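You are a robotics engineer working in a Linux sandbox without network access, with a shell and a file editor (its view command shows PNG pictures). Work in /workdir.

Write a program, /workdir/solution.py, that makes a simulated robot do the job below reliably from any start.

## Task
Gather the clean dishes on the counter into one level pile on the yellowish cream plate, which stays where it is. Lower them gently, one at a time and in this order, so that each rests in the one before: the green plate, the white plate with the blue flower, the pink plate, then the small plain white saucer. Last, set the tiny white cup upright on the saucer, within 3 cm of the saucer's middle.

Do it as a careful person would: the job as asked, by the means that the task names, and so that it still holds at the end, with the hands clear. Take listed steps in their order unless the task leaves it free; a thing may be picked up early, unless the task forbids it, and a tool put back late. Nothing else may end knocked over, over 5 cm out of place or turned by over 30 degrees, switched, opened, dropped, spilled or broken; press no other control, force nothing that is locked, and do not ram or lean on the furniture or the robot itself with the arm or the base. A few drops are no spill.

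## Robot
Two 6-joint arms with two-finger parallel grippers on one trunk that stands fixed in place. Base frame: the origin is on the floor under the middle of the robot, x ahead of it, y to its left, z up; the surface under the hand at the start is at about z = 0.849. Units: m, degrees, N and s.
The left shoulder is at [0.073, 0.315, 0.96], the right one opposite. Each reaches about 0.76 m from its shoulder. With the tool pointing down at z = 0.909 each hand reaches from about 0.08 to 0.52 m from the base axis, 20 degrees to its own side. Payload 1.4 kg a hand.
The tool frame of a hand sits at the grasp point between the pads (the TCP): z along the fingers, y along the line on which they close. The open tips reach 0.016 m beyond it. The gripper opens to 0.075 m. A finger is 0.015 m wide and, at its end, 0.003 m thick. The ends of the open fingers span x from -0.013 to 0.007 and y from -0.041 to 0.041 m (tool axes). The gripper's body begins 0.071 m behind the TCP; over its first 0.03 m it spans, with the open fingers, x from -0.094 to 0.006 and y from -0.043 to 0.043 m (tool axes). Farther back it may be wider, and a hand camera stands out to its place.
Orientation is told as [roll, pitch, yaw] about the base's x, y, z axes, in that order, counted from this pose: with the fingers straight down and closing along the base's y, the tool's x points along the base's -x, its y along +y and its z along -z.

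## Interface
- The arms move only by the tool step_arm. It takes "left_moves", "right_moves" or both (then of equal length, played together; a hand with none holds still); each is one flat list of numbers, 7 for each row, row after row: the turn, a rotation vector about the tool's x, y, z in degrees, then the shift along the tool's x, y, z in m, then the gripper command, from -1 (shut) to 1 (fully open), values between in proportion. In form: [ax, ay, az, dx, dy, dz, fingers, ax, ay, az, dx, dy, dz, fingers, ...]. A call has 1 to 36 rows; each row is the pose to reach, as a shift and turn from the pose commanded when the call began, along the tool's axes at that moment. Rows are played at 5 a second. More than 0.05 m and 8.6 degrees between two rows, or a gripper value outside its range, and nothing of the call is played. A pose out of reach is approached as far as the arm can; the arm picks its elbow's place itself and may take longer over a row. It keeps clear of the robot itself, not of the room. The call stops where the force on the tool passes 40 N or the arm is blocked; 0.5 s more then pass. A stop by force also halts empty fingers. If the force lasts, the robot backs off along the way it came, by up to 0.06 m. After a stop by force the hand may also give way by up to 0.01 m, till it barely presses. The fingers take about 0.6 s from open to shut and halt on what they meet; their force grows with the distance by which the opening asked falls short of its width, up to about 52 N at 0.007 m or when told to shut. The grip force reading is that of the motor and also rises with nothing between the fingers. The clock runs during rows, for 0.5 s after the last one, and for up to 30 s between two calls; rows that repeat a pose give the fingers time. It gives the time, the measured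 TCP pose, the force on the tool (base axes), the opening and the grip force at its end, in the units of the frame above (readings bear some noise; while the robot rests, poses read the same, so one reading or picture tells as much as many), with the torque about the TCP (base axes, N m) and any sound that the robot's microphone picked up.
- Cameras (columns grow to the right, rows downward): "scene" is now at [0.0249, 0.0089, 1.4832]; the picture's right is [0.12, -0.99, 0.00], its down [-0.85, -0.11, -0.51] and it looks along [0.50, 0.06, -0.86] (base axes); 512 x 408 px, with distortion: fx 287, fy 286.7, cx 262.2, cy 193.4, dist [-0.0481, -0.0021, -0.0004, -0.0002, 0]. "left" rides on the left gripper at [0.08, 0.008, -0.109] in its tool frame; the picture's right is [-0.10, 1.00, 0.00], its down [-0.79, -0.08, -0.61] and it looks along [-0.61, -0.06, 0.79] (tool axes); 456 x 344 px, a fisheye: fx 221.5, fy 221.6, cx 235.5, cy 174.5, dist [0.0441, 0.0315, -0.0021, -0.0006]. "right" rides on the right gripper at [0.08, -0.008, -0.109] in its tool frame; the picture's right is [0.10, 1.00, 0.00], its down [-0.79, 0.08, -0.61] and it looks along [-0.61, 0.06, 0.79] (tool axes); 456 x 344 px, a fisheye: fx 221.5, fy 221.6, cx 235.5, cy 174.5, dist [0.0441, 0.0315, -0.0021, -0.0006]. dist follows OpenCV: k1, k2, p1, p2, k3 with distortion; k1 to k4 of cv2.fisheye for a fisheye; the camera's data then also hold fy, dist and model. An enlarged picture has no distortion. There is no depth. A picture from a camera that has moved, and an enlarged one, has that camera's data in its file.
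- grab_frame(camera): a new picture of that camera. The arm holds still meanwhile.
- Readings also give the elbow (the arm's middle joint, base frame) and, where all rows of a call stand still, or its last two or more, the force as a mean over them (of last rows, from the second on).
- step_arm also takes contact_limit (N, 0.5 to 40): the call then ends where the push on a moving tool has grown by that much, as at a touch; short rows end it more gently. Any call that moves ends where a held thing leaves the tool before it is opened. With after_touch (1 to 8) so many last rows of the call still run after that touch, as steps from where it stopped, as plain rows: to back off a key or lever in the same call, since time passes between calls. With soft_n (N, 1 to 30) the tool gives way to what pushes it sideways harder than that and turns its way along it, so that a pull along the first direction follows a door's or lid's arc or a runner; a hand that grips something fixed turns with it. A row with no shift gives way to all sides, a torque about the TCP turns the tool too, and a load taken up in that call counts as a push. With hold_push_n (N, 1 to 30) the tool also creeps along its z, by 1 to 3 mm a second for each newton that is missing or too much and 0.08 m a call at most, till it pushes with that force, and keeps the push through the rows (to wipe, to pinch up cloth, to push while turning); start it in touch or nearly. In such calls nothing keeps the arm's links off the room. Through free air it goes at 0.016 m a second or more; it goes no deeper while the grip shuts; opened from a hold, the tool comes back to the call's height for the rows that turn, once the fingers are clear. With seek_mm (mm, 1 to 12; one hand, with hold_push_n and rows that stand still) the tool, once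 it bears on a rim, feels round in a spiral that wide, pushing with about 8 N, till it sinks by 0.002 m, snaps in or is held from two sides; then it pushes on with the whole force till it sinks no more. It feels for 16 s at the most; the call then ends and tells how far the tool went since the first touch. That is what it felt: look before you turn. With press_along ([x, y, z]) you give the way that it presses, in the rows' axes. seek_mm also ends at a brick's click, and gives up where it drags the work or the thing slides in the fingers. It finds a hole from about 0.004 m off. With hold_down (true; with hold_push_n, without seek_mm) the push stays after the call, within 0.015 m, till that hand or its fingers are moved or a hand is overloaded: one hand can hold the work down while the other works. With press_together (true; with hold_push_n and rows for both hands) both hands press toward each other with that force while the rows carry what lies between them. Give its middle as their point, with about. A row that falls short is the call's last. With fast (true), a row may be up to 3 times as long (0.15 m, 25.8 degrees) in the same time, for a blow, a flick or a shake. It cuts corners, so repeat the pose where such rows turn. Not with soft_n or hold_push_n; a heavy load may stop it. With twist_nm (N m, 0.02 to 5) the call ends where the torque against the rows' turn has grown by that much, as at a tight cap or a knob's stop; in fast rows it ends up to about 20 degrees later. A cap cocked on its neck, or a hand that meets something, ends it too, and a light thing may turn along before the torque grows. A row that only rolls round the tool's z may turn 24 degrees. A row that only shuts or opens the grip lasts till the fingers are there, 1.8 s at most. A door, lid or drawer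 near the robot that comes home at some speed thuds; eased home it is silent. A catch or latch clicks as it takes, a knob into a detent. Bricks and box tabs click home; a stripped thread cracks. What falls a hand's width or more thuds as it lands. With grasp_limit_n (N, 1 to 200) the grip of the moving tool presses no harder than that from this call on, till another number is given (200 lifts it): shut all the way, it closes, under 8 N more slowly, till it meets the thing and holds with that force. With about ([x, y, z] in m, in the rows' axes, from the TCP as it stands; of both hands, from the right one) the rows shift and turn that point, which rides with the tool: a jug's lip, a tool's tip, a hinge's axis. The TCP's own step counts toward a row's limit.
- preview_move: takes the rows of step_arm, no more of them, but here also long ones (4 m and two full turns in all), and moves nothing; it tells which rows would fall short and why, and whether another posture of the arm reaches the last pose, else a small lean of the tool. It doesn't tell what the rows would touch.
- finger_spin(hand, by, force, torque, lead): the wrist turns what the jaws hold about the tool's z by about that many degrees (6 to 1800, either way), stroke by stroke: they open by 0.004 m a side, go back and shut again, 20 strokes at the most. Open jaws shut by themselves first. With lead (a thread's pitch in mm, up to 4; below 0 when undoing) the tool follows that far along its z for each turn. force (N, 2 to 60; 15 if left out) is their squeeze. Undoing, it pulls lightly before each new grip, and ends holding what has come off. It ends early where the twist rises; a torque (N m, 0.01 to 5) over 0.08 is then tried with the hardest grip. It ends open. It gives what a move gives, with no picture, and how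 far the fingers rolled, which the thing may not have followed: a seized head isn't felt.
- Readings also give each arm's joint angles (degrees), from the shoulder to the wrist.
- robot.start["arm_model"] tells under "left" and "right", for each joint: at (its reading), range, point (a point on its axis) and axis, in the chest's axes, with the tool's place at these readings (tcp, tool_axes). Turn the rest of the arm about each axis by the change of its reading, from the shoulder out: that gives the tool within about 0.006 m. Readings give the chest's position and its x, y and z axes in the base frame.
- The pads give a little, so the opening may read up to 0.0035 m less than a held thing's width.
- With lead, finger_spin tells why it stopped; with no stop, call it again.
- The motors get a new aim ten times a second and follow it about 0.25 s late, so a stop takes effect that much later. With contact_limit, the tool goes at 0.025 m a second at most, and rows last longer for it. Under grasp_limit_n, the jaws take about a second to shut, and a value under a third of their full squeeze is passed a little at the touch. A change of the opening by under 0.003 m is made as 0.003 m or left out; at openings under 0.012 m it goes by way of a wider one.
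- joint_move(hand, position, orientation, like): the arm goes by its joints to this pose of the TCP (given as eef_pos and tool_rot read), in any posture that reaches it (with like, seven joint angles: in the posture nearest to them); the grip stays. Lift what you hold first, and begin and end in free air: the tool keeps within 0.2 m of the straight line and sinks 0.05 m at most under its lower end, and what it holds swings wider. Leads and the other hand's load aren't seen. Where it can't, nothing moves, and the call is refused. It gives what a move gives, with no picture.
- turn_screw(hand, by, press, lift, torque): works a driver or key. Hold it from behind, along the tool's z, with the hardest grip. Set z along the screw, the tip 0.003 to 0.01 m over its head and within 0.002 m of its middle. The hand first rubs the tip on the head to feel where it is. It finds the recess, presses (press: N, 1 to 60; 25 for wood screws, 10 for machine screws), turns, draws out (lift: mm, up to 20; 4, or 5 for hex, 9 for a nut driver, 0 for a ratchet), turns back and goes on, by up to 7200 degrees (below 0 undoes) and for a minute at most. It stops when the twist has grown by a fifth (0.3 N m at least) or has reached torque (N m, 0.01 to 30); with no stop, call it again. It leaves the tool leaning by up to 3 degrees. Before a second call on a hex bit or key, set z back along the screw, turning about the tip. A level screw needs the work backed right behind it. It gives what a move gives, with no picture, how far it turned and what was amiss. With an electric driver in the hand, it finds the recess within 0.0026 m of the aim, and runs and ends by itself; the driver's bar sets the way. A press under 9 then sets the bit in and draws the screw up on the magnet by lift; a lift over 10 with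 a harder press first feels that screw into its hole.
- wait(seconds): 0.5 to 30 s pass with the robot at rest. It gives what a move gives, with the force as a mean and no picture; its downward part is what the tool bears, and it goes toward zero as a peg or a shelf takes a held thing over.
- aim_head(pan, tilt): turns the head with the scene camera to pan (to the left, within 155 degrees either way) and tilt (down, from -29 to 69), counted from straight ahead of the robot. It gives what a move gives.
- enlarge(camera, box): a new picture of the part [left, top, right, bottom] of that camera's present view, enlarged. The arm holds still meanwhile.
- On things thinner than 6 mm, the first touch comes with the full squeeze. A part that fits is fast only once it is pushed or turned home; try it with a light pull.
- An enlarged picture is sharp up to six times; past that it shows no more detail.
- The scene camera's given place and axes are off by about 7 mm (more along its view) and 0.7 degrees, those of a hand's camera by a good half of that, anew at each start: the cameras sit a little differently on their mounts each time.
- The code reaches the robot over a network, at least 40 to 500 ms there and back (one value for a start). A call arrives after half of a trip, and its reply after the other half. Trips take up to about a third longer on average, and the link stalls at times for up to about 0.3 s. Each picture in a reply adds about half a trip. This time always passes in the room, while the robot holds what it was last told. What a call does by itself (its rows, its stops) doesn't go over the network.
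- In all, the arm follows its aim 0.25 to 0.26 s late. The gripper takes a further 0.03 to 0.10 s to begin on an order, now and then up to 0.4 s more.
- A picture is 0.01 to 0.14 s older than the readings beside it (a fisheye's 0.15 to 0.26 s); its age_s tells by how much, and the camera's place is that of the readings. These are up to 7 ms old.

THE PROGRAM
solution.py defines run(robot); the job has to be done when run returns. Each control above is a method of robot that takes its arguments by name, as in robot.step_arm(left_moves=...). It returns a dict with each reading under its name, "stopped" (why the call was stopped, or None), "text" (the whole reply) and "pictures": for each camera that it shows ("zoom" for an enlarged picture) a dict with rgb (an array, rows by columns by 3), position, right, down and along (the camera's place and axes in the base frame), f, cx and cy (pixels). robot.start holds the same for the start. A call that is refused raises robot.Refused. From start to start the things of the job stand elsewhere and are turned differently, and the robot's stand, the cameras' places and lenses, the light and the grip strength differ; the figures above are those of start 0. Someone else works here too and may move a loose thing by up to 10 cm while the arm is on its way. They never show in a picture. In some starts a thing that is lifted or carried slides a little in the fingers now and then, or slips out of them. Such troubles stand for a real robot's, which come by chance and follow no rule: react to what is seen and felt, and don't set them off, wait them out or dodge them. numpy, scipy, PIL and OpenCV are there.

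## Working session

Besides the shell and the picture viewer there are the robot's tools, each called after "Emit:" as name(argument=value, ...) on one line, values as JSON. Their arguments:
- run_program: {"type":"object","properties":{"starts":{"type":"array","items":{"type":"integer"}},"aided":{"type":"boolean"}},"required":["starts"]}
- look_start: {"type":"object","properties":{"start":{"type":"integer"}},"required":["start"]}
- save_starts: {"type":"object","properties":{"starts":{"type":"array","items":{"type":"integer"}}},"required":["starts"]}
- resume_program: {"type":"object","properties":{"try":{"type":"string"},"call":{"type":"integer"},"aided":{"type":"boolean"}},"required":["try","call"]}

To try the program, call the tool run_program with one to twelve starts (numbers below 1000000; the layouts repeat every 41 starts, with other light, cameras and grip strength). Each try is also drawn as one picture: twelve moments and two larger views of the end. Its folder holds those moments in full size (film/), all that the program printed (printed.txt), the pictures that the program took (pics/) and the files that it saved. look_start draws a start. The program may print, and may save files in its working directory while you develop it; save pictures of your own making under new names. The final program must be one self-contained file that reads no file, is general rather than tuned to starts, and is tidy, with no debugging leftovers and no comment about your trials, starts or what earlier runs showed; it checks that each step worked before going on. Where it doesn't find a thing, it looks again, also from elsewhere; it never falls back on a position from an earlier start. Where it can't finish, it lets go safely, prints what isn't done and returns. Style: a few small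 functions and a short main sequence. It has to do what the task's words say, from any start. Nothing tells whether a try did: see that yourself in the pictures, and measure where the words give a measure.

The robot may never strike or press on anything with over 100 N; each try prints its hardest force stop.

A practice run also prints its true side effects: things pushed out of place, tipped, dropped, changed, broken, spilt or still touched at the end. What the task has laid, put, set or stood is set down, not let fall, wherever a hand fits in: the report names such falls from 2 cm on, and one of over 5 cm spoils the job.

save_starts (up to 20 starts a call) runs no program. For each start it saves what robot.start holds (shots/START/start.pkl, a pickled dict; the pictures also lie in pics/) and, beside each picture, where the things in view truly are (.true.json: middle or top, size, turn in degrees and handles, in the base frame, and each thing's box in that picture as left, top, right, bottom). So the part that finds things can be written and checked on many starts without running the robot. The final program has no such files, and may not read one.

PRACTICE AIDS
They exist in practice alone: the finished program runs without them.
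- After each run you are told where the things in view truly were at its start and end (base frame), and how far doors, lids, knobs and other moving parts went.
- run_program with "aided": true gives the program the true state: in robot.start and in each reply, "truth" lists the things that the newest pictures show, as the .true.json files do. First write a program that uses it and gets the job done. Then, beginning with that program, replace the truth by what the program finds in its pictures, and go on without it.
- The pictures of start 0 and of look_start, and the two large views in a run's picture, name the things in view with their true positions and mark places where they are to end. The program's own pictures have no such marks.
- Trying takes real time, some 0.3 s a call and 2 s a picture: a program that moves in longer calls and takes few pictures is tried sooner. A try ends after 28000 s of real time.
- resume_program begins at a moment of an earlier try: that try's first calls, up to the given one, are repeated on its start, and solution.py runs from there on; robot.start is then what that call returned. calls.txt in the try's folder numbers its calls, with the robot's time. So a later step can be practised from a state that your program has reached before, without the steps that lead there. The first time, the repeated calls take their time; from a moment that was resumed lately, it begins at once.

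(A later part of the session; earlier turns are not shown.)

```bash
cd /workdir && cat src/a_head.py src/b_vision.py
```

```text
"""Pile the dishes on the cream plate, then set the cup on the saucer.

Every dish is pinched by its rim, with one finger under it and one over it. Dishes are
measured by fitting a circle to the rim: in the hand camera to pick them up, and in the
scene camera to lower them onto the pile and to check how they have come to rest.
"""
from contextlib import suppress
from dataclasses import dataclass, field, replace
from itertools import product

import cv2
import numpy as np
from scipy.ndimage import gaussian_filter, map_coordinates, maximum_filter, uniform_filter1d
from scipy.spatial.transform import Rotation

COUNTER = 0.849
UP = np.array([0.0, 0.0, 1.0])
NAMES = ("cream plate", "green plate", "white plate", "pink plate", "saucer", "cup")


@dataclass(frozen=True)
class Shape:
    radius: float   # of the rim, inside its coloured line
    height: float   # of the rim over the foot
    wall: float     # slope of the wall, degrees
    bite: float     # how far the fingertips go down the wall
    opening: float  # of the fingers on the way in
    pitches: tuple  # of the fingers under the horizontal when picking, best first
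    glide: float    # steepest slope of their way in, degrees
    lowest: float   # height of the lower fingertip over the foot at its end
    lean: float     # of the dish away from the hand when it is let go, degrees
    seat: float     # height of its rim over the rim below at that moment


PLATE = Shape(0.0970, 0.0225, 23, 0.021, 0.030, (27,), 16, 0.009, 6, 0.014)
SAUCER = Shape(0.0725, 0.0245, 30, 0.020, 0.030, (33, 29, 25), 20, 0.009, 5, 0.010)
PILED_SAUCER = replace(SAUCER, bite=0.017, pitches=(39,), glide=39)
CUP = Shape(0.0241, 0.0230, 57, 0.013, 0.026, (55, 48, 42, 36, 31, 27, 24, 21), 55, 0.004, 0, 0.003)


class Trouble(Exception):
    """A step did not work out."""


def unit(v):
    return v / np.linalg.norm(v, axis=-1, keepdims=True)


def flat(v):
    return v * [1, 1, 0]


def heading(degrees):
    return np.array([np.cos(np.radians(degrees)), np.sin(np.radians(degrees)), 0.0])


def bearing(v):
    return np.degrees(np.arctan2(v[1], v[0]))


def swing(a, b):
    """The shortest rotation that takes direction a to direction b."""
    return Rotation.align_vectors([b], [a])[0].as_matrix()


@dataclass
class Rim:
    """A dish's rim as a circle in space."""
    centre: np.ndarray
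    normal: np.ndarray
    radius: float

    def points(self, count=96):
        turn = np.linspace(0, 2 * np.pi, count, endpoint=False)
        circle = np.c_[np.cos(turn), np.sin(turn), 0 * turn]
        return self.centre + self.radius * circle @ swing(UP, self.normal).T

    def plus(self, shift):
        return Rim(self.centre + shift, self.normal, self.radius)

    def nudged(self, step):
        """Shifted by step[:3] and leaned by step[3:] toward x and y."""
        lean = swing(UP, self.normal) @ [step[3], step[4], 0]
        return Rim(self.centre + step[:3], unit(self.normal + lean), self.radius)

    def tilt(self):
        return np.degrees(np.arccos(np.clip(self.normal[2], -1, 1)))


def apart(a, b):
    """The distance between two rims' middles, seen from above."""
    return np.linalg.norm(flat(a.centre - b.centre))


@dataclass
class Dish:
    name: str
    shape: Shape
    rim: Rim
    tint: np.ndarray
    tried: list = field(default_factory=list)


# ---------------------------------------------------------------- seeing

class View:
    """A picture with its camera model, corrected by a shift along its axes and a turn."""

    def __init__(self, picture, mount=np.zeros(3), turn=np.eye(3)):
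        self.data = picture
        self.axes = np.array([picture["right"], picture["down"], picture["along"]]) @ turn.T
        self.position = picture["position"] + mount @ self.axes
        self.colour = gaussian_filter(np.log(picture["rgb"] + 10.0), (0.8, 0.8, 0))
        self.size = np.array(self.colour.shape[1::-1])

    def project(self, points):
        d = self.data
        x, y, z = np.moveaxis((points - self.position) @ self.axes.T, -1, 0)
        k = d.get("dist", np.zeros(4))
        if d.get("model") == "fisheye":
            off_axis = np.hypot(x, y) + 1e-9
            angle = np.arctan2(off_axis, z)
            scale = angle * np.polyval([*k[3::-1], 1], angle ** 2) / off_axis
        else:
            scale = np.polyval([k[1], k[0], 1], np.minimum((x * x + y * y) / z ** 2, 3)) / z
        return np.stack([d["f"] * x * scale + d["cx"], d.get("fy", d["f"]) * y * scale + d["cy"]], -1)

    def colour_at(self, pixels):
        where = [pixels[..., 1], pixels[..., 0]]
        return np.stack([map_coordinates(self.colour[..., k], where, order=1, mode="nearest")
                         for k in range(3)], -1)

    def outline(self, rim):
        """A rim's pixels, their outward normals, and the pixels to a metre there."""
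        pixels = self.project(rim.points())
        normals = unit((np.roll(pixels, -1, 0) - np.roll(pixels, 1, 0))[:, ::-1] * [1, -1])
        normals *= np.sign(np.sum((pixels - pixels.mean(0)) * normals))
        return pixels, normals, self.data["f"] / np.linalg.norm(rim.centre - self.position)

    def tint(self, rim):
        """The colour of a dish's wall, as red over green and blue over green in log units."""
        wall = Rim(rim.centre - 0.004 * rim.normal, rim.normal, 0.88 * rim.radius)
        colour = self.colour_at(self.project(wall.points()))
        return np.median(colour[:, [0, 2]] - colour[:, [1]], 0)


def rim_edges(view, pixels, normals, span):
    """Per normal, the offset of the first change of colour from the inside out, or NaN."""
    offsets = np.arange(-span, span, 0.25)
    line = pixels[:, None] + offsets[:, None] * normals[:, None]
    side = 1.5 * normals[:, None, ::-1] * [1, -1]
    colour = sum(view.colour_at(line + k * side) for k in (-1, 0, 1)) / 3
    change = np.pad(np.abs(colour[:, :-8] - colour[:, 8:]).max(-1), ((0, 0), (4, 4)))
    least = np.maximum(0.07, 0.2 * change.max(1))[:, None]
    peaks = (change == maximum_filter(change, (1, 9))) & (change > least)
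    return np.where(peaks.any(1), offsets[peaks.argmax(1)], np.nan)


def consensus(slopes, offsets, tolerance):
    """The smallest linear step that explains the most offsets, and the share that it explains."""
    def solve(rows):
        across = np.swapaxes(slopes[rows], -1, -2)
        return np.linalg.solve(across @ slopes[rows] + 0.3 * np.eye(5), across @ offsets[rows][..., None])[..., 0]

    def misses(steps):
        return np.nan_to_num(np.abs(steps @ slopes.T - offsets) / tolerance, nan=9)

    steps = solve(np.random.default_rng(0).choice(np.flatnonzero(np.isfinite(offsets)), (1000, 5)))
    step = steps[(np.minimum(misses(steps), 1).sum(1) + 0.5 * (steps ** 2).sum(1)).argmin()]
    for _ in range(3):
        step = solve(np.flatnonzero(misses(step) < 1))
    return step, np.mean(misses(step) < 1)


def fit_rim(view, rim, slack):
    """Fit a rim that lies within about slack of the guess; also tells what share of it is seen."""
    spread = np.array([slack, slack, slack, 0.1, 0.1])
    for span in np.geomspace(max(1.5 * slack * view.outline(rim)[2], 6), 3, 5):
        pixels, normals, _ = view.outline(rim)
        offsets = rim_edges(view, pixels, normals, span)
        if np.isfinite(offsets).mean() < 0.2:
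            return rim, 0.0
        slopes = np.stack([np.sum((view.project(rim.nudged(s).points()) - pixels) * normals, 1)
                           for s in np.diag(spread / 100)], 1) * 100
        step, seen = consensus(slopes, offsets, max(1.2, span / 10))
        rim = rim.nudged(step * spread)
        if seen < 0.2:
            break
    return rim, seen


def find_rim(view, guess, reach, tint, least):
    """The best-seen rim (of this tint) within about reach of the guess, or None if too little is seen."""
    slack = min(reach, 0.003 + 0.08 * guess.radius)
    steps = 1.5 * slack * np.arange(-int(reach / slack / 1.5), int(reach / slack / 1.5) + 1)
    across = swing(UP, unit(guess.centre - view.position))
    best, most = None, least
    for shift in sorted(product(steps, steps, [0]), key=np.linalg.norm):
        rim, seen = fit_rim(view, guess.plus(across @ shift), slack)
        # A flat view fits as well to the rim's mirror image, which would be seen from below.
        back = unit(view.position - rim.centre)
        rim.normal = rim.normal - 2 * min(rim.normal @ back, 0) * back
        likely = (np.linalg.norm(rim.centre - guess.centre) < reach + 0.03
                  and rim.normal @ guess.normal > 0.85 and rim.normal @ back > 0.08)
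        if likely and seen > most and (tint is None or np.linalg.norm(view.tint(rim) - tint) < 0.07):
            best, most = rim, seen
        if most > 0.7:
            break
    return best


def unmoved(then, now, rim):
    """Whether a partly hidden rim is where it was: an eighth of it looks the same in both views."""
    pixels, normals, scale = now.outline(rim)
    line = pixels[:, None] + np.linspace(-0.006, 0.006, 25)[:, None] * scale * normals[:, None]
    profiles = [view.colour_at(line).mean(-1) for view in (then, now)]
    a, b = (unit(profile - profile.mean(1, keepdims=True) + 1e-6) for profile in profiles)
    return uniform_filter1d(np.sum(a * b, 1), len(pixels) // 8, mode="wrap").max() > 0.75


def bright_discs(view, shape):
    """The likeliest places on the counter for a dish of this shape, best first."""
    cell = 0.003
    xs, ys = np.arange(0.15, 1.05, cell), np.arange(-0.9, 0.9, cell)
    grid = np.stack(np.meshgrid(xs, ys, [COUNTER + shape.height], indexing="ij"), -1)[:, :, 0]
    blue = view.colour_at(view.project(grid))[..., 2].astype(np.float32)

    def shifted(offset):
        move = np.float32([[1, 0, -offset[1] / cell], [0, 1, -offset[0] / cell]])
        return cv2.warpAffine(blue, move, blue.shape[::-1], borderMode=cv2.BORDER_REPLICATE)

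    ways = [heading(a) for a in range(0, 360, 10)]
    inner, outer = shape.radius - 0.007, shape.radius + (0.016 if shape is CUP else 0.009)
    contrast = np.tanh([(shifted(inner * w) - shifted(outer * w)) / 0.3 for w in ways]).clip(0)
    score = gaussian_filter(contrast.mean(0) - 0.3 * contrast.std(0), 1)
    score *= (np.abs(grid[..., 0] - 0.62) < 0.33) & (np.abs(grid[..., 1]) < 0.76)
    peaks = np.argwhere((score == maximum_filter(score, 21)) & (score > 0.2))
    return [Rim(grid[i, j], UP, shape.radius) for i, j in peaks[np.argsort(-score[tuple(peaks.T)])][:8]]


FINGER_OUTLINE = np.array([[0.006, 0.050, -0.023], [0.0055, 0.0455, -0.0105], [0.0055, 0.040, 0.016],
                           [0.005, 0.0375, 0.015], [-0.0047, 0.0375, 0.0153], [-0.017, 0.0375, 0.002]])


def mount_error(shots):
    """How far a hand camera sits off its nominal place, from (view, pose) shots of open fingers."""
    pieces = zip(FINGER_OUTLINE, FINGER_OUTLINE[1:], (4, 8, 1, 3, 7))
    edge = np.concatenate([np.linspace(*piece, endpoint=False) for piece in pieces] + [FINGER_OUTLINE[-1:]])

    def contrast(shifts, view, pose):
        edges = pose.tcp + np.stack([edge, edge * [1, -1, 1]]) @ pose.axes.T
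        normals = unit(np.diff(view.project(edges), axis=1)[..., ::-1] * [1, -1])
        pixels = view.project((edges[:, 1:] + edges[:, :-1]) / 2 - (shifts @ view.axes)[:, None, None])
        change = np.linalg.norm(view.colour_at(pixels + normals) - view.colour_at(pixels - normals), axis=-1)
        return np.sqrt(change.clip(0, 1)).mean((1, 2))

    best = np.zeros(3)
    for steps in (np.linspace(-0.012, 0.012, 25), np.linspace(-0.0015, 0.0015, 11)):
        shifts = best + np.array(list(product(steps, repeat=3)))
        best = shifts[sum(contrast(shifts, *shot) for shot in shots).argmax()]
    return best


class Camera:
    def __init__(self, robot, name):
        self.robot, self.name = robot, name
        self.mount, self.turn, self.view = np.zeros(3), np.eye(3), None

    def look(self):
        self.view = View(self.robot.grab_frame(camera=self.name)["pictures"][self.name], self.mount, self.turn)
        return self.view

    def close_up(self, rim, margin):
        """A view of the rim and its surroundings, enlarged if they are small in the last picture."""
        pixels = self.view.project(Rim(rim.centre, rim.normal, rim.radius + margin).points())
        low, high = np.maximum(pixels.min(0), 0), np.minimum(pixels.max(0), self.view.size - 1)
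        if max(high - low) > 200 or min(high - low) < 8:
            return self.view
        reply = self.robot.enlarge(camera=self.name, box=[int(v) for v in (*low, *high)])
        return View(reply["pictures"]["zoom"], self.mount, self.turn)

    def find(self, guess, reach, tint=None, least=0.5):
        return find_rim(self.close_up(guess, reach + 0.012), guess, reach, tint, least)


class Scene(Camera):
    """The camera on the head."""

    def __init__(self, robot):
        super().__init__(robot, "scene")
        self.ahead = self.aim = tuple(robot.start["head pan, tilt"])

    def glances(self):
        """Fresh views: ahead first, then with the head turned to either side."""
        pan, tilt = self.ahead
        for aim in (self.ahead, (pan + 20, 52), (pan - 20, 52)):
            if aim != self.aim:
                self.aim = aim
                self.robot.aim_head(pan=aim[0], tilt=aim[1])
                self.robot.wait(seconds=0.5)
            yield self.look()

    def survey(self):
        """All dishes in the order of the pile, told apart by size and colour."""
        found = {PLATE: [], SAUCER: [], CUP: []}
        wanted = {PLATE: 4, SAUCER: 1, CUP: 1}
        for view in self.glances():
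            for shape, dishes in found.items():
                for guess in bright_discs(view, shape):
                    others = [dish.rim for dish in sum(found.values(), [])]
                    if len(dishes) < wanted[shape] and all(apart(guess, rim) > rim.radius for rim in others):
                        rim = self.find(guess, 0.012, least=0.65)
                        if rim and rim.tilt() < 10:
                            dishes.append(Dish("", shape, rim, view.tint(rim)))
            if sum(map(len, found.values())) == len(NAMES):
                green, *pale, pink = sorted(found[PLATE], key=lambda plate: plate.tint[0])
                cream, white = sorted(pale, key=lambda plate: plate.tint[1])
                return self.calibrated([cream, green, white, pink, *found[SAUCER], *found[CUP]])
        raise Trouble("not all dishes are in sight")

    def calibrated(self, dishes):
        """Name the dishes and correct the camera so that they lie level on the counter."""
        self.turn = swing(unit(sum(dish.rim.normal for dish in dishes[:5])), UP)
        eye, along = self.view.position, self.view.axes[2]
        centres = [eye + self.turn @ (dish.rim.centre - eye) for dish in dishes]
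        sink = np.median([COUNTER + dish.shape.height - centre[2] for dish, centre in zip(dishes, centres)])
        self.mount = sink / along[2] * UP
        for dish, name, centre in zip(dishes, NAMES, centres):
            dish.name, dish.rim = name, Rim(centre + sink / along[2] * along, UP, dish.shape.radius)
        return dishes

    def locate(self, dish):
        """Find a dish anew, where it was or anywhere else; tells whether it is to be seen."""
        for view in self.glances():
            rim = self.find(dish.rim, 0.04, dish.tint)
            for guess in [] if rim else bright_discs(view, dish.shape):
                rim = rim or self.find(guess, 0.02, dish.tint, least=0.65)
            if rim:
                dish.rim = rim
                return True
        return False
```

```bash
cd /workdir && cat src/c_arm.py src/d_plan.py
```

```text
# ---------------------------------------------------------------- moving

SIDES = {"left": 1, "right": -1}
TOOL_DOWN = np.diag([-1.0, 1.0, -1.0])
JOINT_RANGE = np.array([[-148, 173], [-88, 118], [2, 175], [-88, 88], [2, 178], [-118, 118]])
UPPER_ARM, FOREARM, FOREARM_KINK, WRIST = 0.264, 0.2522, 13.76, 0.0738
WRIST_TO_TCP = np.array([0.044, 0.0, 0.1664])
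FINGERTIP, WIDE_OPEN = 0.016, 0.075


@dataclass
class Pose:
    tcp: np.ndarray
    axes: np.ndarray

    def plus(self, shift):
        return Pose(self.tcp + shift, self.axes)

    def toward(self, other, share):
        turn = Rotation.from_matrix(other.axes @ self.axes.T).as_rotvec()
        return Pose(self.tcp + share * (other.tcp - self.tcp),
                    Rotation.from_rotvec(share * turn).as_matrix() @ self.axes)


def tool_axes(way, pitch, side):
    """Fingers toward a heading, pitched down; the camera left (1), below (0) or right (-1)."""
    return Rotation.from_euler("ZYZ", [way, 90 + pitch, 90 * side], degrees=True).as_matrix()


def shoulder(hand):
    return np.array([0.06, 0.3 * SIDES[hand], 0.96])


def span(hand, rim):
    """How far a dish is from a shoulder, seen from above."""
    return np.linalg.norm(flat(rim.centre - shoulder(hand)))


def solve_arm(hand, pose):
    """The joint angles for a pose and the places of elbow and wrist, or None if out of reach."""
    wrist = pose.tcp - pose.axes @ WRIST_TO_TCP - shoulder(hand)
    out = unit(flat(wrist))
    lean, bend, roll = Rotation.from_matrix(np.array([out, np.cross(UP, out), UP]) @ pose.axes).as_euler("YXZ")
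    reach, rise = wrist @ out - 0.02 - WRIST * np.sin(lean), wrist[2] - WRIST * np.cos(lean)
    cosine = (reach ** 2 + rise ** 2 - UPPER_ARM ** 2 - FOREARM ** 2) / (2 * UPPER_ARM * FOREARM)
    if abs(cosine) > 1:
        return None
    fold = np.arccos(cosine)
    lift = np.arctan2(reach, rise) - np.arctan2(FOREARM * np.sin(fold), UPPER_ARM + FOREARM * cosine)
    links = np.array([(0.02 + UPPER_ARM * np.sin(lift)) * out + UPPER_ARM * np.cos(lift) * UP,
                      (0.02 + reach) * out + rise * UP, wrist]) + shoulder(hand)
    lift, fold, lean, bend, roll = np.degrees([lift, fold, lean, bend, roll])
    mirror, elbow = -SIDES[hand], fold + FOREARM_KINK
    angles = [mirror * bearing(out), lift, elbow, lean - lift - elbow, 90 + mirror * bend, mirror * roll]
    return np.array(angles), links


class Arm:
    def __init__(self, robot, hand):
        self.robot, self.hand = robot, hand
        self.camera, self.opening, self.side = Camera(robot, hand), WIDE_OPEN, 0
        self.read(robot.start)

    def read(self, reply):
        turn = Rotation.from_euler("xyz", reply[self.hand + "_tool_rot"], degrees=True)
        self.pose = Pose(np.array(reply[self.hand + "_eef_pos"]), turn.as_matrix() @ TOOL_DOWN)
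        self.width = reply[self.hand + "_grip_width"]

    def command(self, control, **arguments):
        try:
            reply = control(**arguments)
        except self.robot.Refused as refusal:
            raise Trouble(refusal)
        self.read(reply)
        if reply["stopped"]:
            raise Trouble(reply["stopped"])

    def holds(self):
        """Whether the fingers are shut on the wall of one dish."""
        return self.opening == 0 and 0.0007 < self.width < 0.007

    def follow(self, steps):
        """Play (pose, opening) steps, each taken as a difference from the pose that is read."""
        rows = []
        for pose, self.opening in steps:
            turn = Rotation.from_matrix(self.pose.axes.T @ pose.axes).as_rotvec(degrees=True)
            rows += [*turn, *self.pose.axes.T @ (pose.tcp - self.pose.tcp), 2 * self.opening / WIDE_OPEN - 1]
        self.command(self.robot.step_arm, **{self.hand + "_moves": [float(v) for v in rows]})

    def move(self, goal, stride=0.02):
        turn = np.degrees(Rotation.from_matrix(self.pose.axes.T @ goal.axes).magnitude())
        count = int(min(max(np.linalg.norm(goal.tcp - self.pose.tcp) / stride, turn / 5) + 1, 35))
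        self.follow([(self.pose.toward(goal, min(k / count, 1)), self.opening) for k in range(1, count + 2)])

    def settle(self, goal, stride=0.02, tries=3):
        """Move, then make up for what the soft joints lag behind."""
        self.move(goal, stride)
        for _ in range(tries - 1):
            if np.linalg.norm(goal.tcp - self.pose.tcp) > 0.0015:
                self.move(goal, stride)

    def fingers(self, opening):
        self.follow([(self.pose, opening)] * 4)

    def jump(self, goal):
        """Go through free air by the joints."""
        angles = np.insert(solve_arm(self.hand, goal)[0], 2, 0)
        turn = Rotation.from_matrix(goal.axes @ TOOL_DOWN).as_euler("xyz", degrees=True)
        self.command(self.robot.joint_move, hand=self.hand, position=goal.tcp.tolist(),
                     orientation=turn.tolist(), like=angles.tolist())

    def draw_in(self, way, side, height=0.12):
        """Fold up over the counter's front, facing this way."""
        self.side = side
        self.jump(Pose(shoulder(self.hand) + 0.32 * heading(way) + height * UP, tool_axes(way, 5, side)))

    def reach_out(self, goal, side):
        """Come down to a pose from above."""
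        self.draw_in(bearing(goal.tcp - shoulder(self.hand)), side)
        self.jump(goal.plus(0.06 * UP))
        self.move(goal)

    def park(self):
        """Rise and fold away to the side, out of the scene camera's sight."""
        if self.pose.tcp[2] < COUNTER + 0.12:
            self.move(self.pose.plus((COUNTER + 0.14 - self.pose.tcp[2]) * UP))
        if self.side:
            self.draw_in(bearing(self.pose.tcp - shoulder(self.hand)), self.side)
        self.draw_in(50 * SIDES[self.hand], 0, 0.07)

    def wake(self):
        """Leave the start pose and calibrate the hand camera on the open fingers."""
        first = View(self.robot.start["pictures"][self.hand]), self.pose
        self.park()
        self.camera.mount = mount_error([first, (self.camera.look(), self.pose)])


# ---------------------------------------------------------------- planning

@dataclass
class Pinch:
    """How a hand takes a rim: the fingers' heading and pitch, and the camera's side."""
    way: float
    pitch: float
    side: int

    def frame(self, rim):
        """Unit vectors inward, along the fingers and toward the upper finger, and the tool's axes."""
        level = swing(UP, rim.normal)
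        axes = level @ tool_axes(self.way, self.pitch, self.side)
        return level @ heading(self.way), axes[:, 2], self.side * axes[:, 1], axes

    def wall_point(self, rim, shape):
        """Where the lower fingertip meets the dish's underside."""
        inward, wall = self.frame(rim)[0], np.radians(shape.wall)
        return (rim.centre + (shape.bite * np.cos(wall) - rim.radius - 0.002) * inward
                - (shape.bite * np.sin(wall) + 0.003) * rim.normal)

    def around(self, rim, shape):
        """The open fingers astride the rim, as evenly as the room under the dish allows."""
        inward, along, upper, axes = self.frame(rim)
        wall = self.wall_point(rim, shape)
        even = shape.opening / 2 - (rim.centre - rim.radius * inward - wall) @ upper
        room = (shape.height + (wall - rim.centre) @ rim.normal - shape.lowest) / (upper @ rim.normal)
        return Pose(wall + (shape.opening / 2 - min(even, room)) * upper - FINGERTIP * along, axes)

    def before(self, rim, shape, ahead):
        """On the glide onto the rim, with the fingertips about this far from it."""
        glide = Pinch(self.way, min(self.pitch, shape.glide), self.side).frame(rim)[1]
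        return self.around(rim, shape).plus(-(shape.bite + ahead) * glide)

    def lookout(self, rim, shape):
        """From here the hand camera sees the whole dish."""
        return self.around(rim, shape).plus(0.06 * UP - (0.045 + 0.3 * rim.radius) * heading(self.way))

    def holding(self, rim, shape):
        """The shut fingers on the rim, the dish's wall lying along them."""
        held = Pinch(self.way, shape.wall, self.side)
        _, along, upper, axes = held.frame(rim)
        return Pose(held.wall_point(rim, shape) + 0.0015 * upper - FINGERTIP * along, axes)


def seat(shape, below, way):
    """Where a dish's rim is when the fingers let go of it over the rim below."""
    normal = unit(UP + np.tan(np.radians(shape.lean)) * heading(way))
    return Rim(below.centre + shape.seat * UP, normal, shape.radius)


# The lower fingertip's way out from under a rim: back and up in mm, added pitch, opening in mm.
SLIP_OUT = [(0, -4, 0, 12), (0, -4, 0, 12), (2, -6, 6, 17), (4, -6, 12, 23), (6, -6, 18, 29), (8, -5, 24, 35),
            (11, -5, 29, 40), (16, -4, 29, 40), (21, -2, 29, 40), (26, 0, 29, 40), (32, 4, 29, 40), (42, 12, 29, 40)]


def slip_out(pose):
    """Steps that steepen the lower finger, so that the dish slides off it and is not dragged along."""
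    ahead, side = unit(flat(pose.axes[:, 2])), np.sign(pose.axes[2, 1])
    tip = pose.tcp + pose.axes @ [0, -side * 0.0015, FINGERTIP]
    steps = []
    for back, up, pitch, opening in SLIP_OUT:
        axes = Rotation.from_rotvec(pitch * np.cross(UP, ahead), degrees=True).as_matrix() @ pose.axes
        place = tip + (up * UP - back * ahead) / 1000 + axes @ [0, side * opening / 2000, -FINGERTIP]
        steps.append((Pose(place, axes), opening / 1000))
    return steps


# Points on the half-open hand's outside, from sections (z, least x, greatest x, half width) in the tool frame.
HAND = np.array([(x, y, z) for z, x0, x1, half in [
    (0.016, -0.005, 0.006, 0.018), (-0.02, -0.035, 0.006, 0.028), (-0.055, -0.07, 0.006, 0.044),
    (-0.075, -0.094, 0.006, 0.048), (-0.1, -0.094, 0.006, 0.045), (-0.14, -0.08, -0.01, 0.033),
    (-0.18, -0.09, 0.0, 0.045), (-0.11, 0.03, 0.1, 0.022)] for x in np.linspace(x0, x1, 4) for y in (-half, half)])


def ease(hand, poses, obstacles=()):
    """From 1 (ample) down to below 0: the room in the joints and to other dishes in these poses."""
    worst = 1.0
    for pose in poses:
        solved = solve_arm(hand, pose)
        if solved is None:
            return -9.0
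        angles = solved[0]
        room = min(*(angles - JOINT_RANGE[:, 0]), *(JOINT_RANGE[:, 1] - angles), 0.7 * (angles[2] - FOREARM_KINK))
        worst = min(worst, (room - 3) / 12)
        points = pose.tcp + HAND @ pose.axes.T
        for rim in obstacles:
            beside = np.linalg.norm(flat(points - rim.centre), axis=1) - rim.radius
            over = (points - rim.centre) @ rim.normal + np.clip(-0.4 * beside, 0, 0.02)
            worst = min(worst, (np.maximum(beside, 1.5 * over).min() - 0.008) / 0.025)
    return worst


def strain(hand, pose):
    """A cost for a wrist bent sideways and an arm stretched out."""
    return abs(solve_arm(hand, pose)[0][4] - 90) / 300 + 0.6 * max(np.linalg.norm(pose.tcp - shoulder(hand)), 0.4)


def hidden(hand, pose, rim, eye):
    """The share of a rim that the arm hides from the eye."""
    elbow, wrist, last = solve_arm(hand, pose)[1]
    balls = np.r_[np.linspace(elbow, wrist, 6), np.linspace(last, pose.tcp - 0.07 * pose.axes[:, 2], 4)] - eye
    sights = unit(rim.points(24) - eye)
    return np.mean(np.linalg.norm(np.cross(sights[:, None], balls), axis=-1).min(1) < 0.055)


def takes(hand, side, dish, obstacles):
    """The pinches that can pick a dish up, as (merit, pinch, pose)."""
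    for way, pitch in product(range(-120, 121, 5), dish.shape.pitches):
        pinch = Pinch(way, pitch, side)
        grip, lookout = pinch.around(dish.rim, dish.shape), pinch.lookout(dish.rim, dish.shape)
        room = ease(hand, [lookout.plus(0.06 * UP), lookout, pinch.before(dish.rim, dish.shape, 0.03),
                           grip, grip.plus(0.06 * UP)], obstacles)
        if room > 0 and dish.rim.normal @ heading(way) > -0.06:
            yield room - strain(hand, grip) - 0.025 * (dish.shape.pitches[0] - pitch), pinch, grip


def puts(hand, side, shape, below, obstacles, eye):
    """The pinches that can put a dish down on the rim below, as (merit, pinch, pose)."""
    for way in range(-120, 121, 5):
        pinch, goal = Pinch(way, shape.wall, side), seat(shape, below, way)
        grip = pinch.holding(goal, shape)
        free = grip.plus(-0.04 * grip.axes[:, 2]) if shape is CUP else slip_out(grip)[-1][0]
        room = ease(hand, [grip, grip.plus(0.05 * UP), free, free.plus(0.07 * UP)], obstacles)
        if room > 0:
            yield room - strain(hand, grip) - (shape is not CUP) * hidden(hand, grip, goal, eye), pinch, grip


def plan(hands, dish, below, others, eye):
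    """The hand and its pinches at the dish and at the pile that leave the most room; untried ones first."""
    obstacles = others if dish.shape is PILED_SAUCER else others + [below]
    options = [(a + b - abs(take.way - put.way) / 600 - 0.15 * dish.tried.count((hand, side)),
                hand, take, put, start, end)
               for hand, side in product(hands, (1, -1))
               for (a, take, start), (b, put, end) in product(takes(hand, side, dish, obstacles),
                                                              puts(hand, side, dish.shape, below, others, eye))]
    for _, hand, take, put, start, end in sorted(options, key=lambda option: -option[0]):
        if ease(hand, [start.toward(end, share).plus(0.04 * UP) for share in np.linspace(0, 1, 7)]) > 0.1:
            dish.tried.append((hand, take.side))
            return hand, take, put
    raise Trouble("no hand reaches it")
```

```bash
cd /workdir && cat src/e_main.py src/z_debug.py src/x_cup.py; cat build.sh
```

```text
# ---------------------------------------------------------------- the job

def sight(arm, guess, reach):
    """A rim as the hand camera sees it now."""
    arm.camera.look()
    rim = arm.camera.find(guess, reach)
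    if rim is None:
        raise Trouble("a dish is not where it was")
    return rim


def realign(arm, rim):
    """A rim, shifted across the line of sight to where it is seen; a flat view is poor in depth."""
    shift, ray = sight(arm, rim, 0.008).centre - rim.centre, unit(rim.centre - arm.camera.view.position)
    return rim.plus(shift - 0.8 * (shift @ ray) * ray)


def pick(arm, dish, take):
    """Pinch a dish; returns its rim as this arm has measured it."""
    shape = dish.shape
    arm.opening = shape.opening
    arm.reach_out(take.lookout(dish.rim, shape), take.side)
    rim = sight(arm, dish.rim, 0.045)
    # Short moves that all lead forward: a joint that turns back sticks for a while.
    for ahead in (0.034, 0.024, 0.014, 0.005):
        goal = take.before(rim, shape, ahead)
        arm.move(goal, 0.008)
        if ahead > 0.02:
            rim = realign(arm, rim)
    if abs((goal.tcp - arm.pose.tcp) @ goal.axes[:, 1]) > 0.006:
        raise Trouble("the fingers are not in line with its rim")
    for share in (0.4, 1):
        arm.move(take.before(rim, shape, -share * shape.bite), 0.005)
    arm.fingers(0)
    if not arm.holds():
        raise Trouble("the fingers did not get hold of it")
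    return rim


def carry(arm, goal):
    """Take what the hand holds to a pose, at that pose's height."""
    arm.settle(arm.pose.plus(max(goal.tcp[2] - arm.pose.tcp[2], 0.02) * UP), 0.008, 2)
    arm.settle(goal)
    if not arm.holds():
        raise Trouble("it has slipped out")


def bring(arm, held, goal):
    """Move a held rim to the goal; returns where it has got to."""
    start, turn = arm.pose, swing(held.normal, goal.normal)
    arm.settle(Pose(goal.centre + turn @ (start.tcp - held.centre), turn @ start.axes), 0.005, 2)
    turn = arm.pose.axes @ start.axes.T
    return Rim(arm.pose.tcp + turn @ (held.centre - start.tcp), turn @ held.normal, held.radius)


def lower_dish(arm, scene, dish, goal):
    """Lower a plate or the saucer into the pile under the scene camera's eye, and let go."""
    for height, reach in ((0.022, 0.04), (0.007, 0.02), (0, 0.02)):
        held = scene.find(dish.rim, reach, dish.tint)
        if held is None:
            raise Trouble("it is not seen in the hand")
        dish.rim = bring(arm, held, goal.plus(height * UP))
    arm.follow(slip_out(arm.pose))


def lower_cup(arm, held, saucer):
    """Lower the cup onto the saucer under the hand camera's eye, and let go."""
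    for height, reach in ((0.018, 0.035), (0, 0.01)):
        held, saucer = sight(arm, held, 0.015), sight(arm, saucer, reach)
        goal = Rim(saucer.centre + (CUP.seat + height) * saucer.normal, saucer.normal, CUP.radius)
        held = bring(arm, held, goal)
    arm.fingers(0.02)
    arm.move(arm.pose.plus(-0.04 * arm.pose.axes[:, 2]), 0.005)


def back_off(arm, shape, origin):
    """Set what the hand may hold back where it came from, and draw the fingers clear."""
    if arm.holds():
        with suppress(Trouble):
            carry(arm, origin.plus(0.06 * UP))
        with suppress(Trouble):
            arm.settle(arm.pose.plus((origin.tcp - arm.pose.tcp) * UP), 0.005, 2)
    if arm.opening == 0 and arm.width > 0.0007:
        arm.fingers(arm.width + 0.018)
    along_wall = tool_axes(bearing(arm.pose.axes[:, 2]), shape.wall, 0)[:, 2]
    arm.move(arm.pose.plus(-0.04 * along_wall), 0.005)


def rake(arm, cup):
    """Turn the held saucer over, set its far edge down behind the cup and draw the cup closer."""
    way, side = bearing(cup.centre - shoulder(arm.hand)), arm.side
    out = min(span(arm.hand, cup) - 0.055, 0.77)
    over = Pose(shoulder(arm.hand) + out * heading(way) + 0.045 * UP, tool_axes(way, 10, -side))
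    arm.move(arm.pose.plus(0.1 * UP))
    for roll in (side, 0, -side):
        arm.draw_in(way, roll)
    try:
        arm.jump(over.plus(-0.08 * heading(way)))
        arm.settle(over)
        for shift in (-0.08 * UP, (0.67 - out) * heading(way), 0.1 * UP):
            arm.move(arm.pose.plus(shift), 0.006)
    finally:
        for roll in (-side, 0, side):
            arm.draw_in(way, roll)


def transfer(arms, scene, dish, below, others, far_cup=None):
    """Pick a dish up and put it down in the one below, raking a far cup closer in between."""
    shape, lay = dish.shape, dish.rim
    hand, take, put = plan(arms, dish, below, others, scene.view.position)
    arm, goal, origin = arms[hand], seat(shape, below, put.way), None
    pile = scene.close_up(below, 0.02)
    try:
        arm_error = 0.7 * (pick(arm, dish, take).centre - lay.centre) * UP
        origin, dish.rim = arm.pose, goal.plus((0.055 - shape.seat) * UP)
        hover = put.holding(dish.rim, shape).plus(arm_error)
        if far_cup:
            rake(arm, far_cup)
            arm.jump(hover.plus(0.04 * UP))
        carry(arm, hover)
        if shape is CUP:
            lower_cup(arm, dish.rim.plus(arm_error), below.plus(arm_error))
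        elif unmoved(pile, scene.close_up(below, 0.02), below):
            lower_dish(arm, scene, dish, goal)
        else:
            raise Trouble("the pile is not where it was")
        dish.rim = Rim(below.centre + 0.005 * UP, UP, shape.radius)
    except Trouble:
        dish.rim = lay
        back_off(arm, shape, origin or arm.pose)
        raise
    finally:
        arm.park()


def slide(arms, dish, shift):
    """Shift a dish in the pile with the fingertips laid on its floor."""
    def touch(rim, hand, side):
        axes = tool_axes(bearing(rim.centre - shoulder(hand)), 60, side)
        return Pose(rim.centre - 0.019 * UP - FINGERTIP * axes[:, 2], axes)

    hand, side = max(product(SIDES, (1, -1)), key=lambda option: ease(
        option[0], [touch(dish.rim, *option).plus(height * UP) for height in (0, 0.12)]))
    arm = arms[hand]
    try:
        arm.opening = 0
        arm.reach_out(touch(dish.rim, hand, side).plus(0.06 * UP), side)
        floor = touch(sight(arm, dish.rim, 0.035), hand, side)
        arm.settle(floor.plus(0.008 * UP), 0.01)
        arm.move(floor.plus(-0.007 * UP), 0.004)
        for _ in range(2):
            arm.move(arm.pose.plus(flat(floor.tcp + shift - arm.pose.tcp)), 0.004)
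    finally:
        arm.park()


def shortfall(scene, dish, below):
    """Look for both dishes; returns the shift that would centre the one in the other."""
    if not scene.locate(dish):
        raise Trouble("it is not to be seen")
    covers = dish.shape is PLATE and apart(dish.rim, below.rim) < 0.13
    nested = covers and apart(dish.rim, below.rim) < 0.035 and dish.rim.tilt() < 8
    if not nested and scene.locate(below):
        return flat(below.rim.centre - dish.rim.centre)
    if covers:
        # The plate below is hidden. A plate that lies off its middle leans toward it.
        return 0.2 * flat(dish.rim.normal)
    raise Trouble(f"the {below.name} is not to be seen")


def stack(arms, scene, dishes, level):
    """Work on one dish until it is seen to rest in the middle of the one below."""
    dish, below = dishes[level], dishes[level - 1]
    for attempt in range(8):
        try:
            others = [other.rim for other in dishes[level + 1:] if scene.locate(other)]
            shift = shortfall(scene, dish, below)
            hand = min(SIDES, key=lambda hand: span(hand, dish.rim))
            if np.linalg.norm(shift) < 0.010 + 0.0015 * attempt and dish.rim.tilt() < 10:
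                return
            if np.linalg.norm(shift) < 0.04 and dish.shape is not CUP:
                slide(arms, dish, shift)
            elif dish.shape is CUP and span(hand, dish.rim) > 0.788 - 0.005 * attempt:
                saucer = replace(below, shape=PILED_SAUCER)
                try:
                    transfer({hand: arms[hand]}, scene, saucer, dishes[level - 2].rim, [], dish.rim)
                finally:
                    stack(arms, scene, dishes, level - 1)
            else:
                transfer(arms, scene, dish, below.rim, others)
        except Trouble as trouble:
            print(f"The {dish.name}: {trouble}")
    raise Trouble(f"the {dish.name} does not rest in the {below.name}")


def run(robot):
    arms, scene = {hand: Arm(robot, hand) for hand in SIDES}, Scene(robot)
    piled = 1
    try:
        for arm in arms.values():
            arm.wake()
        dishes = scene.survey()
        while piled < len(dishes):
            stack(arms, scene, dishes, piled)
            piled += 1
        print("Done: the dishes are piled and the cup stands on the saucer.")
    except Trouble as trouble:
        print(f"Not piled: {', '.join(NAMES[piled:])} ({trouble}).")


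# ======== DEBUG
import pickle, traceback, time
np.set_printoptions(precision=4, suppress=True, linewidth=200)
LOG = []
NOTES = []
_print = print
def print(*a, **k):
    t = ' '.join(str(x) for x in a)
    if t.startswith(('The ', 'Not ', 'Done', '   STOPPED', 'slide', 'rake')): NOTES.append(t.strip()[:80])
    _print(*a, **k)
STATE = {'truth': None, 'n': 0, 't': 0}
def _tell(near, rad=0.07):
    T = [t for t in (STATE['truth'] or []) if 'size' in t and np.hypot(*(np.array(t['centre'][:2]) - near[:2])) < rad]
    return ' | '.join('%s %.0f %.0f %.0f t%d' % (t['name'][:3], *(np.array(t['centre']) * 1000), t['tilt']) for t in sorted(T, key=lambda t: -t['centre'][2]))
class Spy:
    def __init__(s, robot): s.r = robot; s.start = robot.start; s.Refused = robot.Refused
    def __getattr__(s, name):
        def call(**kw):
            r = getattr(s.r, name)(**kw); STATE['n'] += 1
            if r.get('pictures'): STATE['truth'] = r.get('truth')
            STATE['t'] = r.get('time', STATE['t'])
            if r.get('stopped'): print('   STOPPED', r['stopped'], '[call %d]' % STATE['n'])
            for h in SIDES:
                if h + '_wrist_force' in r: STATE[h] = r[h + '_wrist_force']
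            extra = [l for l in r['text'].split('\n') if not l.startswith(('time', 'left', 'right', 'chest', 'head', 'taken', 'stop')) and 'times;' not in l]
            if extra: print('   TEXT', extra)
            return r
        return call
_fit = fit_rim
def fit_rim(view, rim, slack):
    out, seen = _fit(view, rim, slack)
    if 'fits' in STATE: STATE['fits'].append((out, seen))
    else: _log(view, rim, out, seen, (slack,), 'fit', '')
    return out, seen
def _log(view, rim, out, seen, args, kind, more):
    LOG.append(dict(pic=view.data, pos=view.position, axes=view.axes, guess=(rim.centre, rim.normal, rim.radius), seen=seen, args=args, kind=kind, truth=STATE['truth'], step=STATE.get('step')))
    cam = 'S' if view.position[2] > 1.3 else 'H'
    if out is None:
        print('   #%d %s r%.0f %s NONE near %s best %.2f %s  T: %s' % (len(LOG) - 1, kind, rim.radius * 1000, cam, (rim.centre * 1000).round(), seen, more, _tell(rim.centre, 0.12))); return
    LOG[-1]['out'] = (out.centre, out.normal, out.radius)
    print('   #%d %s r%.0f %s at %s n %s d %s seen %.2f %s  T: %s' % (len(LOG) - 1, kind, rim.radius * 1000, cam, (out.centre * 1000).round(1), np.degrees(out.normal[:2]).round(1), ((out.centre - rim.centre) * 1000).round(1), seen, more, _tell(out.centre)))
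_find = find_rim
def find_rim(view, guess, reach, tint, least):
    STATE['fits'] = []
    out = _find(view, guess, reach, tint, least)
    fits = STATE.pop('fits')
    top = max(fits, key=lambda f: f[1])
    seen = top[1] if out is None else [s for r, s in fits if r is out][0]
    more = 'x%d' % len(fits) + ('' if tint is None else ' dt %.3f' % np.linalg.norm(view.tint(out or top[0]) - tint))
    _log(view, guess, out, seen, (reach, tint), 'find', more)
    return out
_po = unmoved
def unmoved(then, now, rim):
    pixels, normals, scale = now.outline(rim)
    line = pixels[:, None] + np.linspace(-0.006, 0.006, 25)[:, None] * scale * normals[:, None]
    a, b = (unit(p - p.mean(1, keepdims=True) + 1e-6) for p in [view.colour_at(line).mean(-1) for view in (then, now)])
    _log(now, rim, rim, uniform_filter1d(np.sum(a * b, 1), len(pixels) // 8, mode="wrap").max(), (), 'peep', ''); return _po(then, now, rim)
def _wrap(name):
    f = globals().get(name)
    if f is None: return
    def g(*a, **k):
        STATE['step'] = name
        print('%s %s  [call %d, t %.0f]' % (name, ' '.join(x.name for x in a if isinstance(x, Dish)), STATE['n'], STATE['t']))
        r = f(*a, **k)
        if name == 'plan': print('   ', r)
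        if name == 'shortfall': print('    SHIFT', (r * 1000).round(1))
        return r
    globals()[name] = g
for _n in ('plan', 'pick', 'carry', 'lower_dish', 'lower_cup', 'back_off', 'slide', 'shortfall', 'stack', 'rake'): _wrap(_n)
_settle = Arm.settle
_move = Arm.move
def _m(self, goal, *a, **k):
    _move(self, goal, *a, **k)
    if STATE.get('step') in ('pick', 'rake'): _at(self, goal)
Arm.move = _m
def _s(self, goal, *a, **k):
    _settle(self, goal, *a, **k)
    _at(self, goal)
def _at(self, goal):
    print('      %s at %s err %s pitch %.1f w %.4f F %s' % (self.hand, (self.pose.tcp * 1000).round(1), ((self.pose.tcp - goal.tcp) * 1000).round(1), -np.degrees(np.arcsin(self.pose.axes[2, 2])), self.width, np.round(STATE.get(self.hand, 0))))
Arm.settle = _s
_follow = Arm.follow
def _f(self, steps):
    grip = steps[-1][1] != self.opening
    if PEEK and grip: _peek(self, 'before fingers')
    _follow(self, steps)
    if grip: print('      fingers %.3f -> %.4f at %s [call %d]' % (self.opening, self.width, (self.pose.tcp * 1000).round(1), STATE['n']))
    if PEEK and grip: _peek(self, 'after fingers')
Arm.follow = _f
def _peek(arm, tag):
    v = View(arm.robot.grab_frame(camera=arm.hand)['pictures'][arm.hand], arm.camera.mount)
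    LOG.append(dict(pic=v.data, pos=v.position, axes=v.axes, step=tag, truth=STATE['truth']))
    print('   #%d peek %s T: %s' % (len(LOG) - 1, tag, _tell(arm.pose.tcp, 0.14)))
_cs = mount_error
def mount_error(shots):
    r = _cs(shots); print('mount', (r * 1000).round(1), [(_cs([s]) * 1000).round(1) for s in shots]); return r
_cal = Scene.calibrated
def _c(self, dishes):
    r = _cal(self, dishes); print('scene mount', (self.mount * 1000).round(1), 'turn', Rotation.from_matrix(self.turn).as_rotvec(degrees=True).round(2), 'tints', [d.tint.round(2).tolist() for d in r]); return r
Scene.calibrated = _c
_run = run
def run(robot):
    global PEEK
    PEEK = 'truth' in robot.start
    try: _run(Spy(robot))
    except Exception: traceback.print_exc(file=__import__('sys').stdout)
    finally:
        print('\n' + ' ' * 3000)
        print('SUMMARY', ' || '.join(NOTES))
        done = {}
        for e in LOG:
            p = e['pic']
            if id(p) not in done: done[id(p)] = (p, dict({k: v for k, v in p.items() if k != 'rgb'}, png=cv2.imencode('.png', p['rgb'])[1]))
            e['pic'] = done[id(p)][1]
        pickle.dump(LOG, open('log.pkl', 'wb'))

def _run(robot):
    arms, scene = {hand: Arm(robot, hand) for hand in SIDES}, Scene(robot)
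    for arm in arms.values(): arm.wake()
    dishes = scene.survey(); cup = dishes[5]; res = []
    for k in range(5):
        if not scene.locate(cup): res.append('LOST'); break
        O = [(m - 0.4 * cup.tried.count((h, s)) + 0.15 * np.random.random(), h, p) for h in SIDES for s in (1, -1) for m, p, g in takes(h, s, cup, [d.rim for d in dishes[:5]])]
        if not O: res.append('FAR'); break
        _, hand, take = max(O, key=lambda o: o[0]); cup.tried.append((hand, take.side)); arm = arms[hand]
        print('   ', hand, take, span(hand, cup.rim))
        origin = None
        try:
            pick(arm, cup, take); origin = arm.pose
            res.append('ok%d/%.0f' % (take.pitch, span(hand, cup.rim) * 100))
        except Trouble as t: res.append('FAIL%d %s' % (take.pitch, str(t)[:30]))
        back_off(arm, CUP, origin or arm.pose); arm.park()
    NOTES.append(' '.join(res))
#!/bin/bash
cd /workdir
if [ "$1" = final ]; then cat src/[a-e]_*.py > solution.py; else cat src/[a-e]_*.py src/z_debug.py > solution.py; fi
python3 -m py_compile solution.py
```

```bash
cd /workdir && grep -v '^\s*$' runs/013_start8/printed.txt | cut -c1-220 | head -120
```

```text
mount [ 1.   3.  -4.7] [array([ 1.4,  3.7, -6.1]), array([ 0.7,  2.7, -3.5])]
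mount [-1.3  1.3 -8. ] [array([-1. ,  1.3, -8.6]), array([-1.7,  1.3, -7.4])]
   #0 find r97 S at [509.4 -99.2 868.6] n [ 0.1 -0.1] d [ 2.4 -0.2 -2.9] seen 0.93 x1  T: mel 510 -100 861 t0
   #1 find r97 S at [523.5 390.4 868.6] n [0.2 0.2] d [ 1.5  0.4 -2.9] seen 0.93 x1  T: mel 524 390 861 t0
   #2 find r97 S at [ 560. -316.  869.] n [ 0.3 -0.2] d [ 2.  -4.  -2.5] seen 0.85 x1  T: mel 561 -317 861 t0
   #3 find r97 S at [447.5 137.6 868.6] n [0. 0.] d [-2.5 -0.4 -2.9] seen 0.93 x1  T: mel 448 137 861 t0
   #4 find r72 S at [755.9 168.  871.2] n [0.4 0.1] d [-0.1  0.  -2.3] seen 1.00 x1  T: lim 758 168 861 t0
   #5 find r24 S at [797.8 -59.5 871.6] n [0.6 0. ] d [ 5.8 -2.5 -0.4] seen 0.97 x1  T: cus 800 -60 861 t0
scene mount [-0.  -0.  -0.8] turn [ 0.02 -0.23  0.  ] tints [[0.11, -0.24], [-0.09, -0.24], [0.06, -0.11], [0.31, -0.03], [0.06, -0.14], [0.06, -0.09]]
   #6 find r24 S at [799.2 -59.2 875.6] n [0.4 0. ] d [-0.6  0.1  0.4] seen 0.96 x1 dt 0.007  T: cus 800 -60 861 t0
    right Pinch(way=5, pitch=24, side=1) 0.7773975378751987
pick cup  [call 15, t 8]
      right at [720.3 -65.7 941.3] err [2.3 0.6 3.2] pitch 23.6 w 0.0265 F [6. 2. 1.]
   #7 find r24 H at [803.3 -61.4 839.9] n [6.5 4.8] d [  4.1  -2.2 -35.6] seen 0.86 x29  T: cus 800 -60 861 t0
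      right at [733.3 -64.4 866.5] err [-1.   1.2 -3.4] pitch 30.8 w 0.0265 F [-6. -2.  1.]
   #8 find r24 H at [817.  -61.3 837.3] n [5.4 3.8] d [13.7  0.1 -2.6] seen 0.97 x1  T: cus 800 -60 861 t0
      right at [750.1 -60.3 868.8] err [2.4 1.1 3.1] pitch 30.5 w 0.0265 F [6. 2. 1.]
   #9 find r24 H at [817.1 -64.1 832.4] n [6.1 4.1] d [ 8.9 -6.4 -8.5] seen 0.94 x1  T: cus 800 -60 861 t0
      right at [754.  -65.4 852.4] err [-2.3 -1.9 -3.5] pitch 31.4 w 0.0265 F [ 9.  4. -0.]
      right at [758.7 -64.9 822.8] err [ -5.3  -1.8 -28.5] pitch 33.6 w 0.0265 F [12.  3. -3.]
back_off   [call 28, t 26]
   #10 find r24 S at [799.7 -59.2 875.2] n [ 0.3 -0. ] d [ 0.5 -0.  -0.4] seen 0.98 x1 dt 0.007  T: cus 800 -60 861 t0
    right Pinch(way=20, pitch=21, side=-1) 0.7778893398342417
pick cup  [call 34, t 34]
      right at [725.6 -85.2 941.7] err [3.1 2.1 4.1] pitch 20.4 w 0.0265 F [0. 0. 2.]
   #11 find r24 H at [814.6 -68.2 839.8] n [4.6 4.6] d [ 14.9  -9.  -35.4] seen 1.00 x37  T: cus 800 -60 861 t0
      right at [746.6 -90.6 863.3] err [-0.5  1.  -3.1] pitch 26.7 w 0.0265 F [-9. -4.  2.]
   #12 find r24 H at [821.6 -60.7 840.4] n [4.6 4.3] d [7.  7.5 0.6] seen 0.91 x1  T: cus 800 -60 861 t0
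      right at [759.7 -85.7 868.6] err [1.8 0.2 3.1] pitch 26.5 w 0.0265 F [2. 2. 1.]
   #13 find r24 H at [821.8 -60.4 842. ] n [4.4 4.3] d [ 4.8  4.9 -1.5] seen 0.89 x1  T: cus 800 -60 861 t0
      right at [767.7 -82.4 858.9] err [-0.1 -0.7 -3. ] pitch 27.5 w 0.0265 F [8. 3. 0.]
      right at [770.4 -81.  835.5] err [ -5.   -1.9 -22.4] pitch 29.4 w 0.0265 F [11.  3. -2.]
back_off   [call 47, t 49]
   #14 find r24 S at [799.5 -59.2 875.4] n [0.4 0. ] d [-0.2  0.   0.2] seen 0.98 x1 dt 0.007  T: cus 800 -60 861 t0
    right Pinch(way=5, pitch=24, side=1) 0.7777041732591865
pick cup  [call 53, t 57]
      right at [721.2 -66.  941.4] err [2.9 0.3 3.5] pitch 23.5 w 0.0265 F [2. 0. 2.]
   #15 find r24 H at [808.5 -64.2 836.6] n [5.9 4.2] d [  9.   -5.  -38.8] seen 0.85 x29  T: cus 800 -60 861 t0
      right at [737.  -66.1 863.5] err [-2.2  2.6 -2.2] pitch 30.4 w 0.0265 F [-4. -1.  2.]
   #16 find r24 H at [818.3 -63.  837.8] n [5.4 3.7] d [9.8 1.2 1.2] seen 0.97 x1  T: cus 800 -60 861 t0
      right at [755.1 -63.9 867.1] err [2.8 0.9 3.1] pitch 29.9 w 0.0265 F [7. 2. 1.]
   #17 find r24 H at [815.3 -64.9 827.5] n [6.7 4.2] d [  2.3  -4.1 -12.4] seen 0.95 x3  T: cus 800 -60 861 t0
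      right at [756.1 -68.5 847.4] err [-1.7 -2.4 -1.5] pitch 30.4 w 0.0265 F [-7. -1.  2.]
      right at [760.7 -66.9 819.5] err [ -4.9  -1.2 -24.9] pitch 32.9 w 0.0265 F [10.  4. -2.]
back_off   [call 66, t 71]
   #18 find r24 S at [799.8 -59.2 875.1] n [ 0.3 -0. ] d [ 0.3 -0.  -0.2] seen 0.98 x1 dt 0.006  T: cus 800 -60 861 t0
    right Pinch(way=20, pitch=21, side=-1) 0.7779548409420912
pick cup  [call 72, t 80]
      right at [723.8 -86.1 938.8] err [1.3 1.3 1.3] pitch 20.9 w 0.0265 F [-4. -1.  3.]
   #19 find r24 H at [814.8 -67.9 838.9] n [4.8 4.7] d [ 15.   -8.6 -36.2] seen 0.99 x25  T: cus 800 -60 861 t0
      right at [746.6 -89.7 863.3] err [-0.7  1.6 -2.4] pitch 26.7 w 0.0265 F [-5. -2.  1.]
   #20 find r24 H at [821.2 -61.1 840.6] n [4.6 4.3] d [6.4 6.8 1.7] seen 0.92 x1  T: cus 800 -60 861 t0
      right at [761.6 -84.7 871.7] err [3.4 0.9 6.2] pitch 26.4 w 0.0265 F [4. 2. 2.]
   #21 find r24 H at [821.8 -61.1 841.2] n [4.6 4.1] d [ 4.5  4.  -2. ] seen 0.82 x1  T: cus 800 -60 861 t0
      right at [766.6 -82.8 857.2] err [-1.5 -0.8 -4. ] pitch 27.8 w 0.0265 F [7. 3. 1.]
      right at [769.  -82.8 824.5] err [ -6.7  -3.4 -32.6] pitch 30.7 w 0.0265 F [ 7.  2. -2.]
back_off   [call 85, t 94]
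   #22 find r24 S at [799.6 -59.2 875.2] n [0.4 0.1] d [-0.1  0.   0.1] seen 0.98 x1 dt 0.007  T: cus 800 -60 861 t0
    right Pinch(way=10, pitch=24, side=1) 0.7778476718216483
pick cup  [call 91, t 102]
      right at [722.7 -72.5 940.8] err [3.3 0.9 3.1] pitch 23.4 w 0.0265 F [1. 0. 1.]
   #23 find r24 H at [808.2 -63.4 836.6] n [5.8 3.9] d [  8.6  -4.1 -38.6] seen 0.82 x29  T: cus 800 -60 861 t0
      right at [738.5 -72.9 862.8] err [-1.2  1.3 -3.2] pitch 30.5 w 0.0265 F [1. 0. 1.]
   #24 find r24 H at [818.6 -61.7 837.4] n [5.3 3.5] d [10.4  1.7  0.8] seen 0.93 x1  T: cus 800 -60 861 t0
      right at [756.3 -67.6 871. ] err [3.8 1.7 6.9] pitch 29.3 w 0.0265 F [3. 2. 2.]
   #25 find r24 H at [816.3 -63.8 828.8] n [6.4 3.8] d [  3.8  -4.  -11. ] seen 0.93 x1  T: cus 800 -60 861 t0
      right at [754.9 -69.9 846. ] err [-3.8  0.1 -4.6] pitch 31.4 w 0.0265 F [-4.  0.  2.]
      right at [761.2 -71.4 817.3] err [ -5.2  -2.6 -28.7] pitch 33.0 w 0.0265 F [12.  4. -4.]
back_off   [call 104, t 116]
SUMMARY FAIL24 the fingers are not in line wi FAIL21 the fingers are not in line wi FAIL24 the fingers are not in line wi FAIL21 the fingers are not in line wi FAIL24 the fingers are not in line wi
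```

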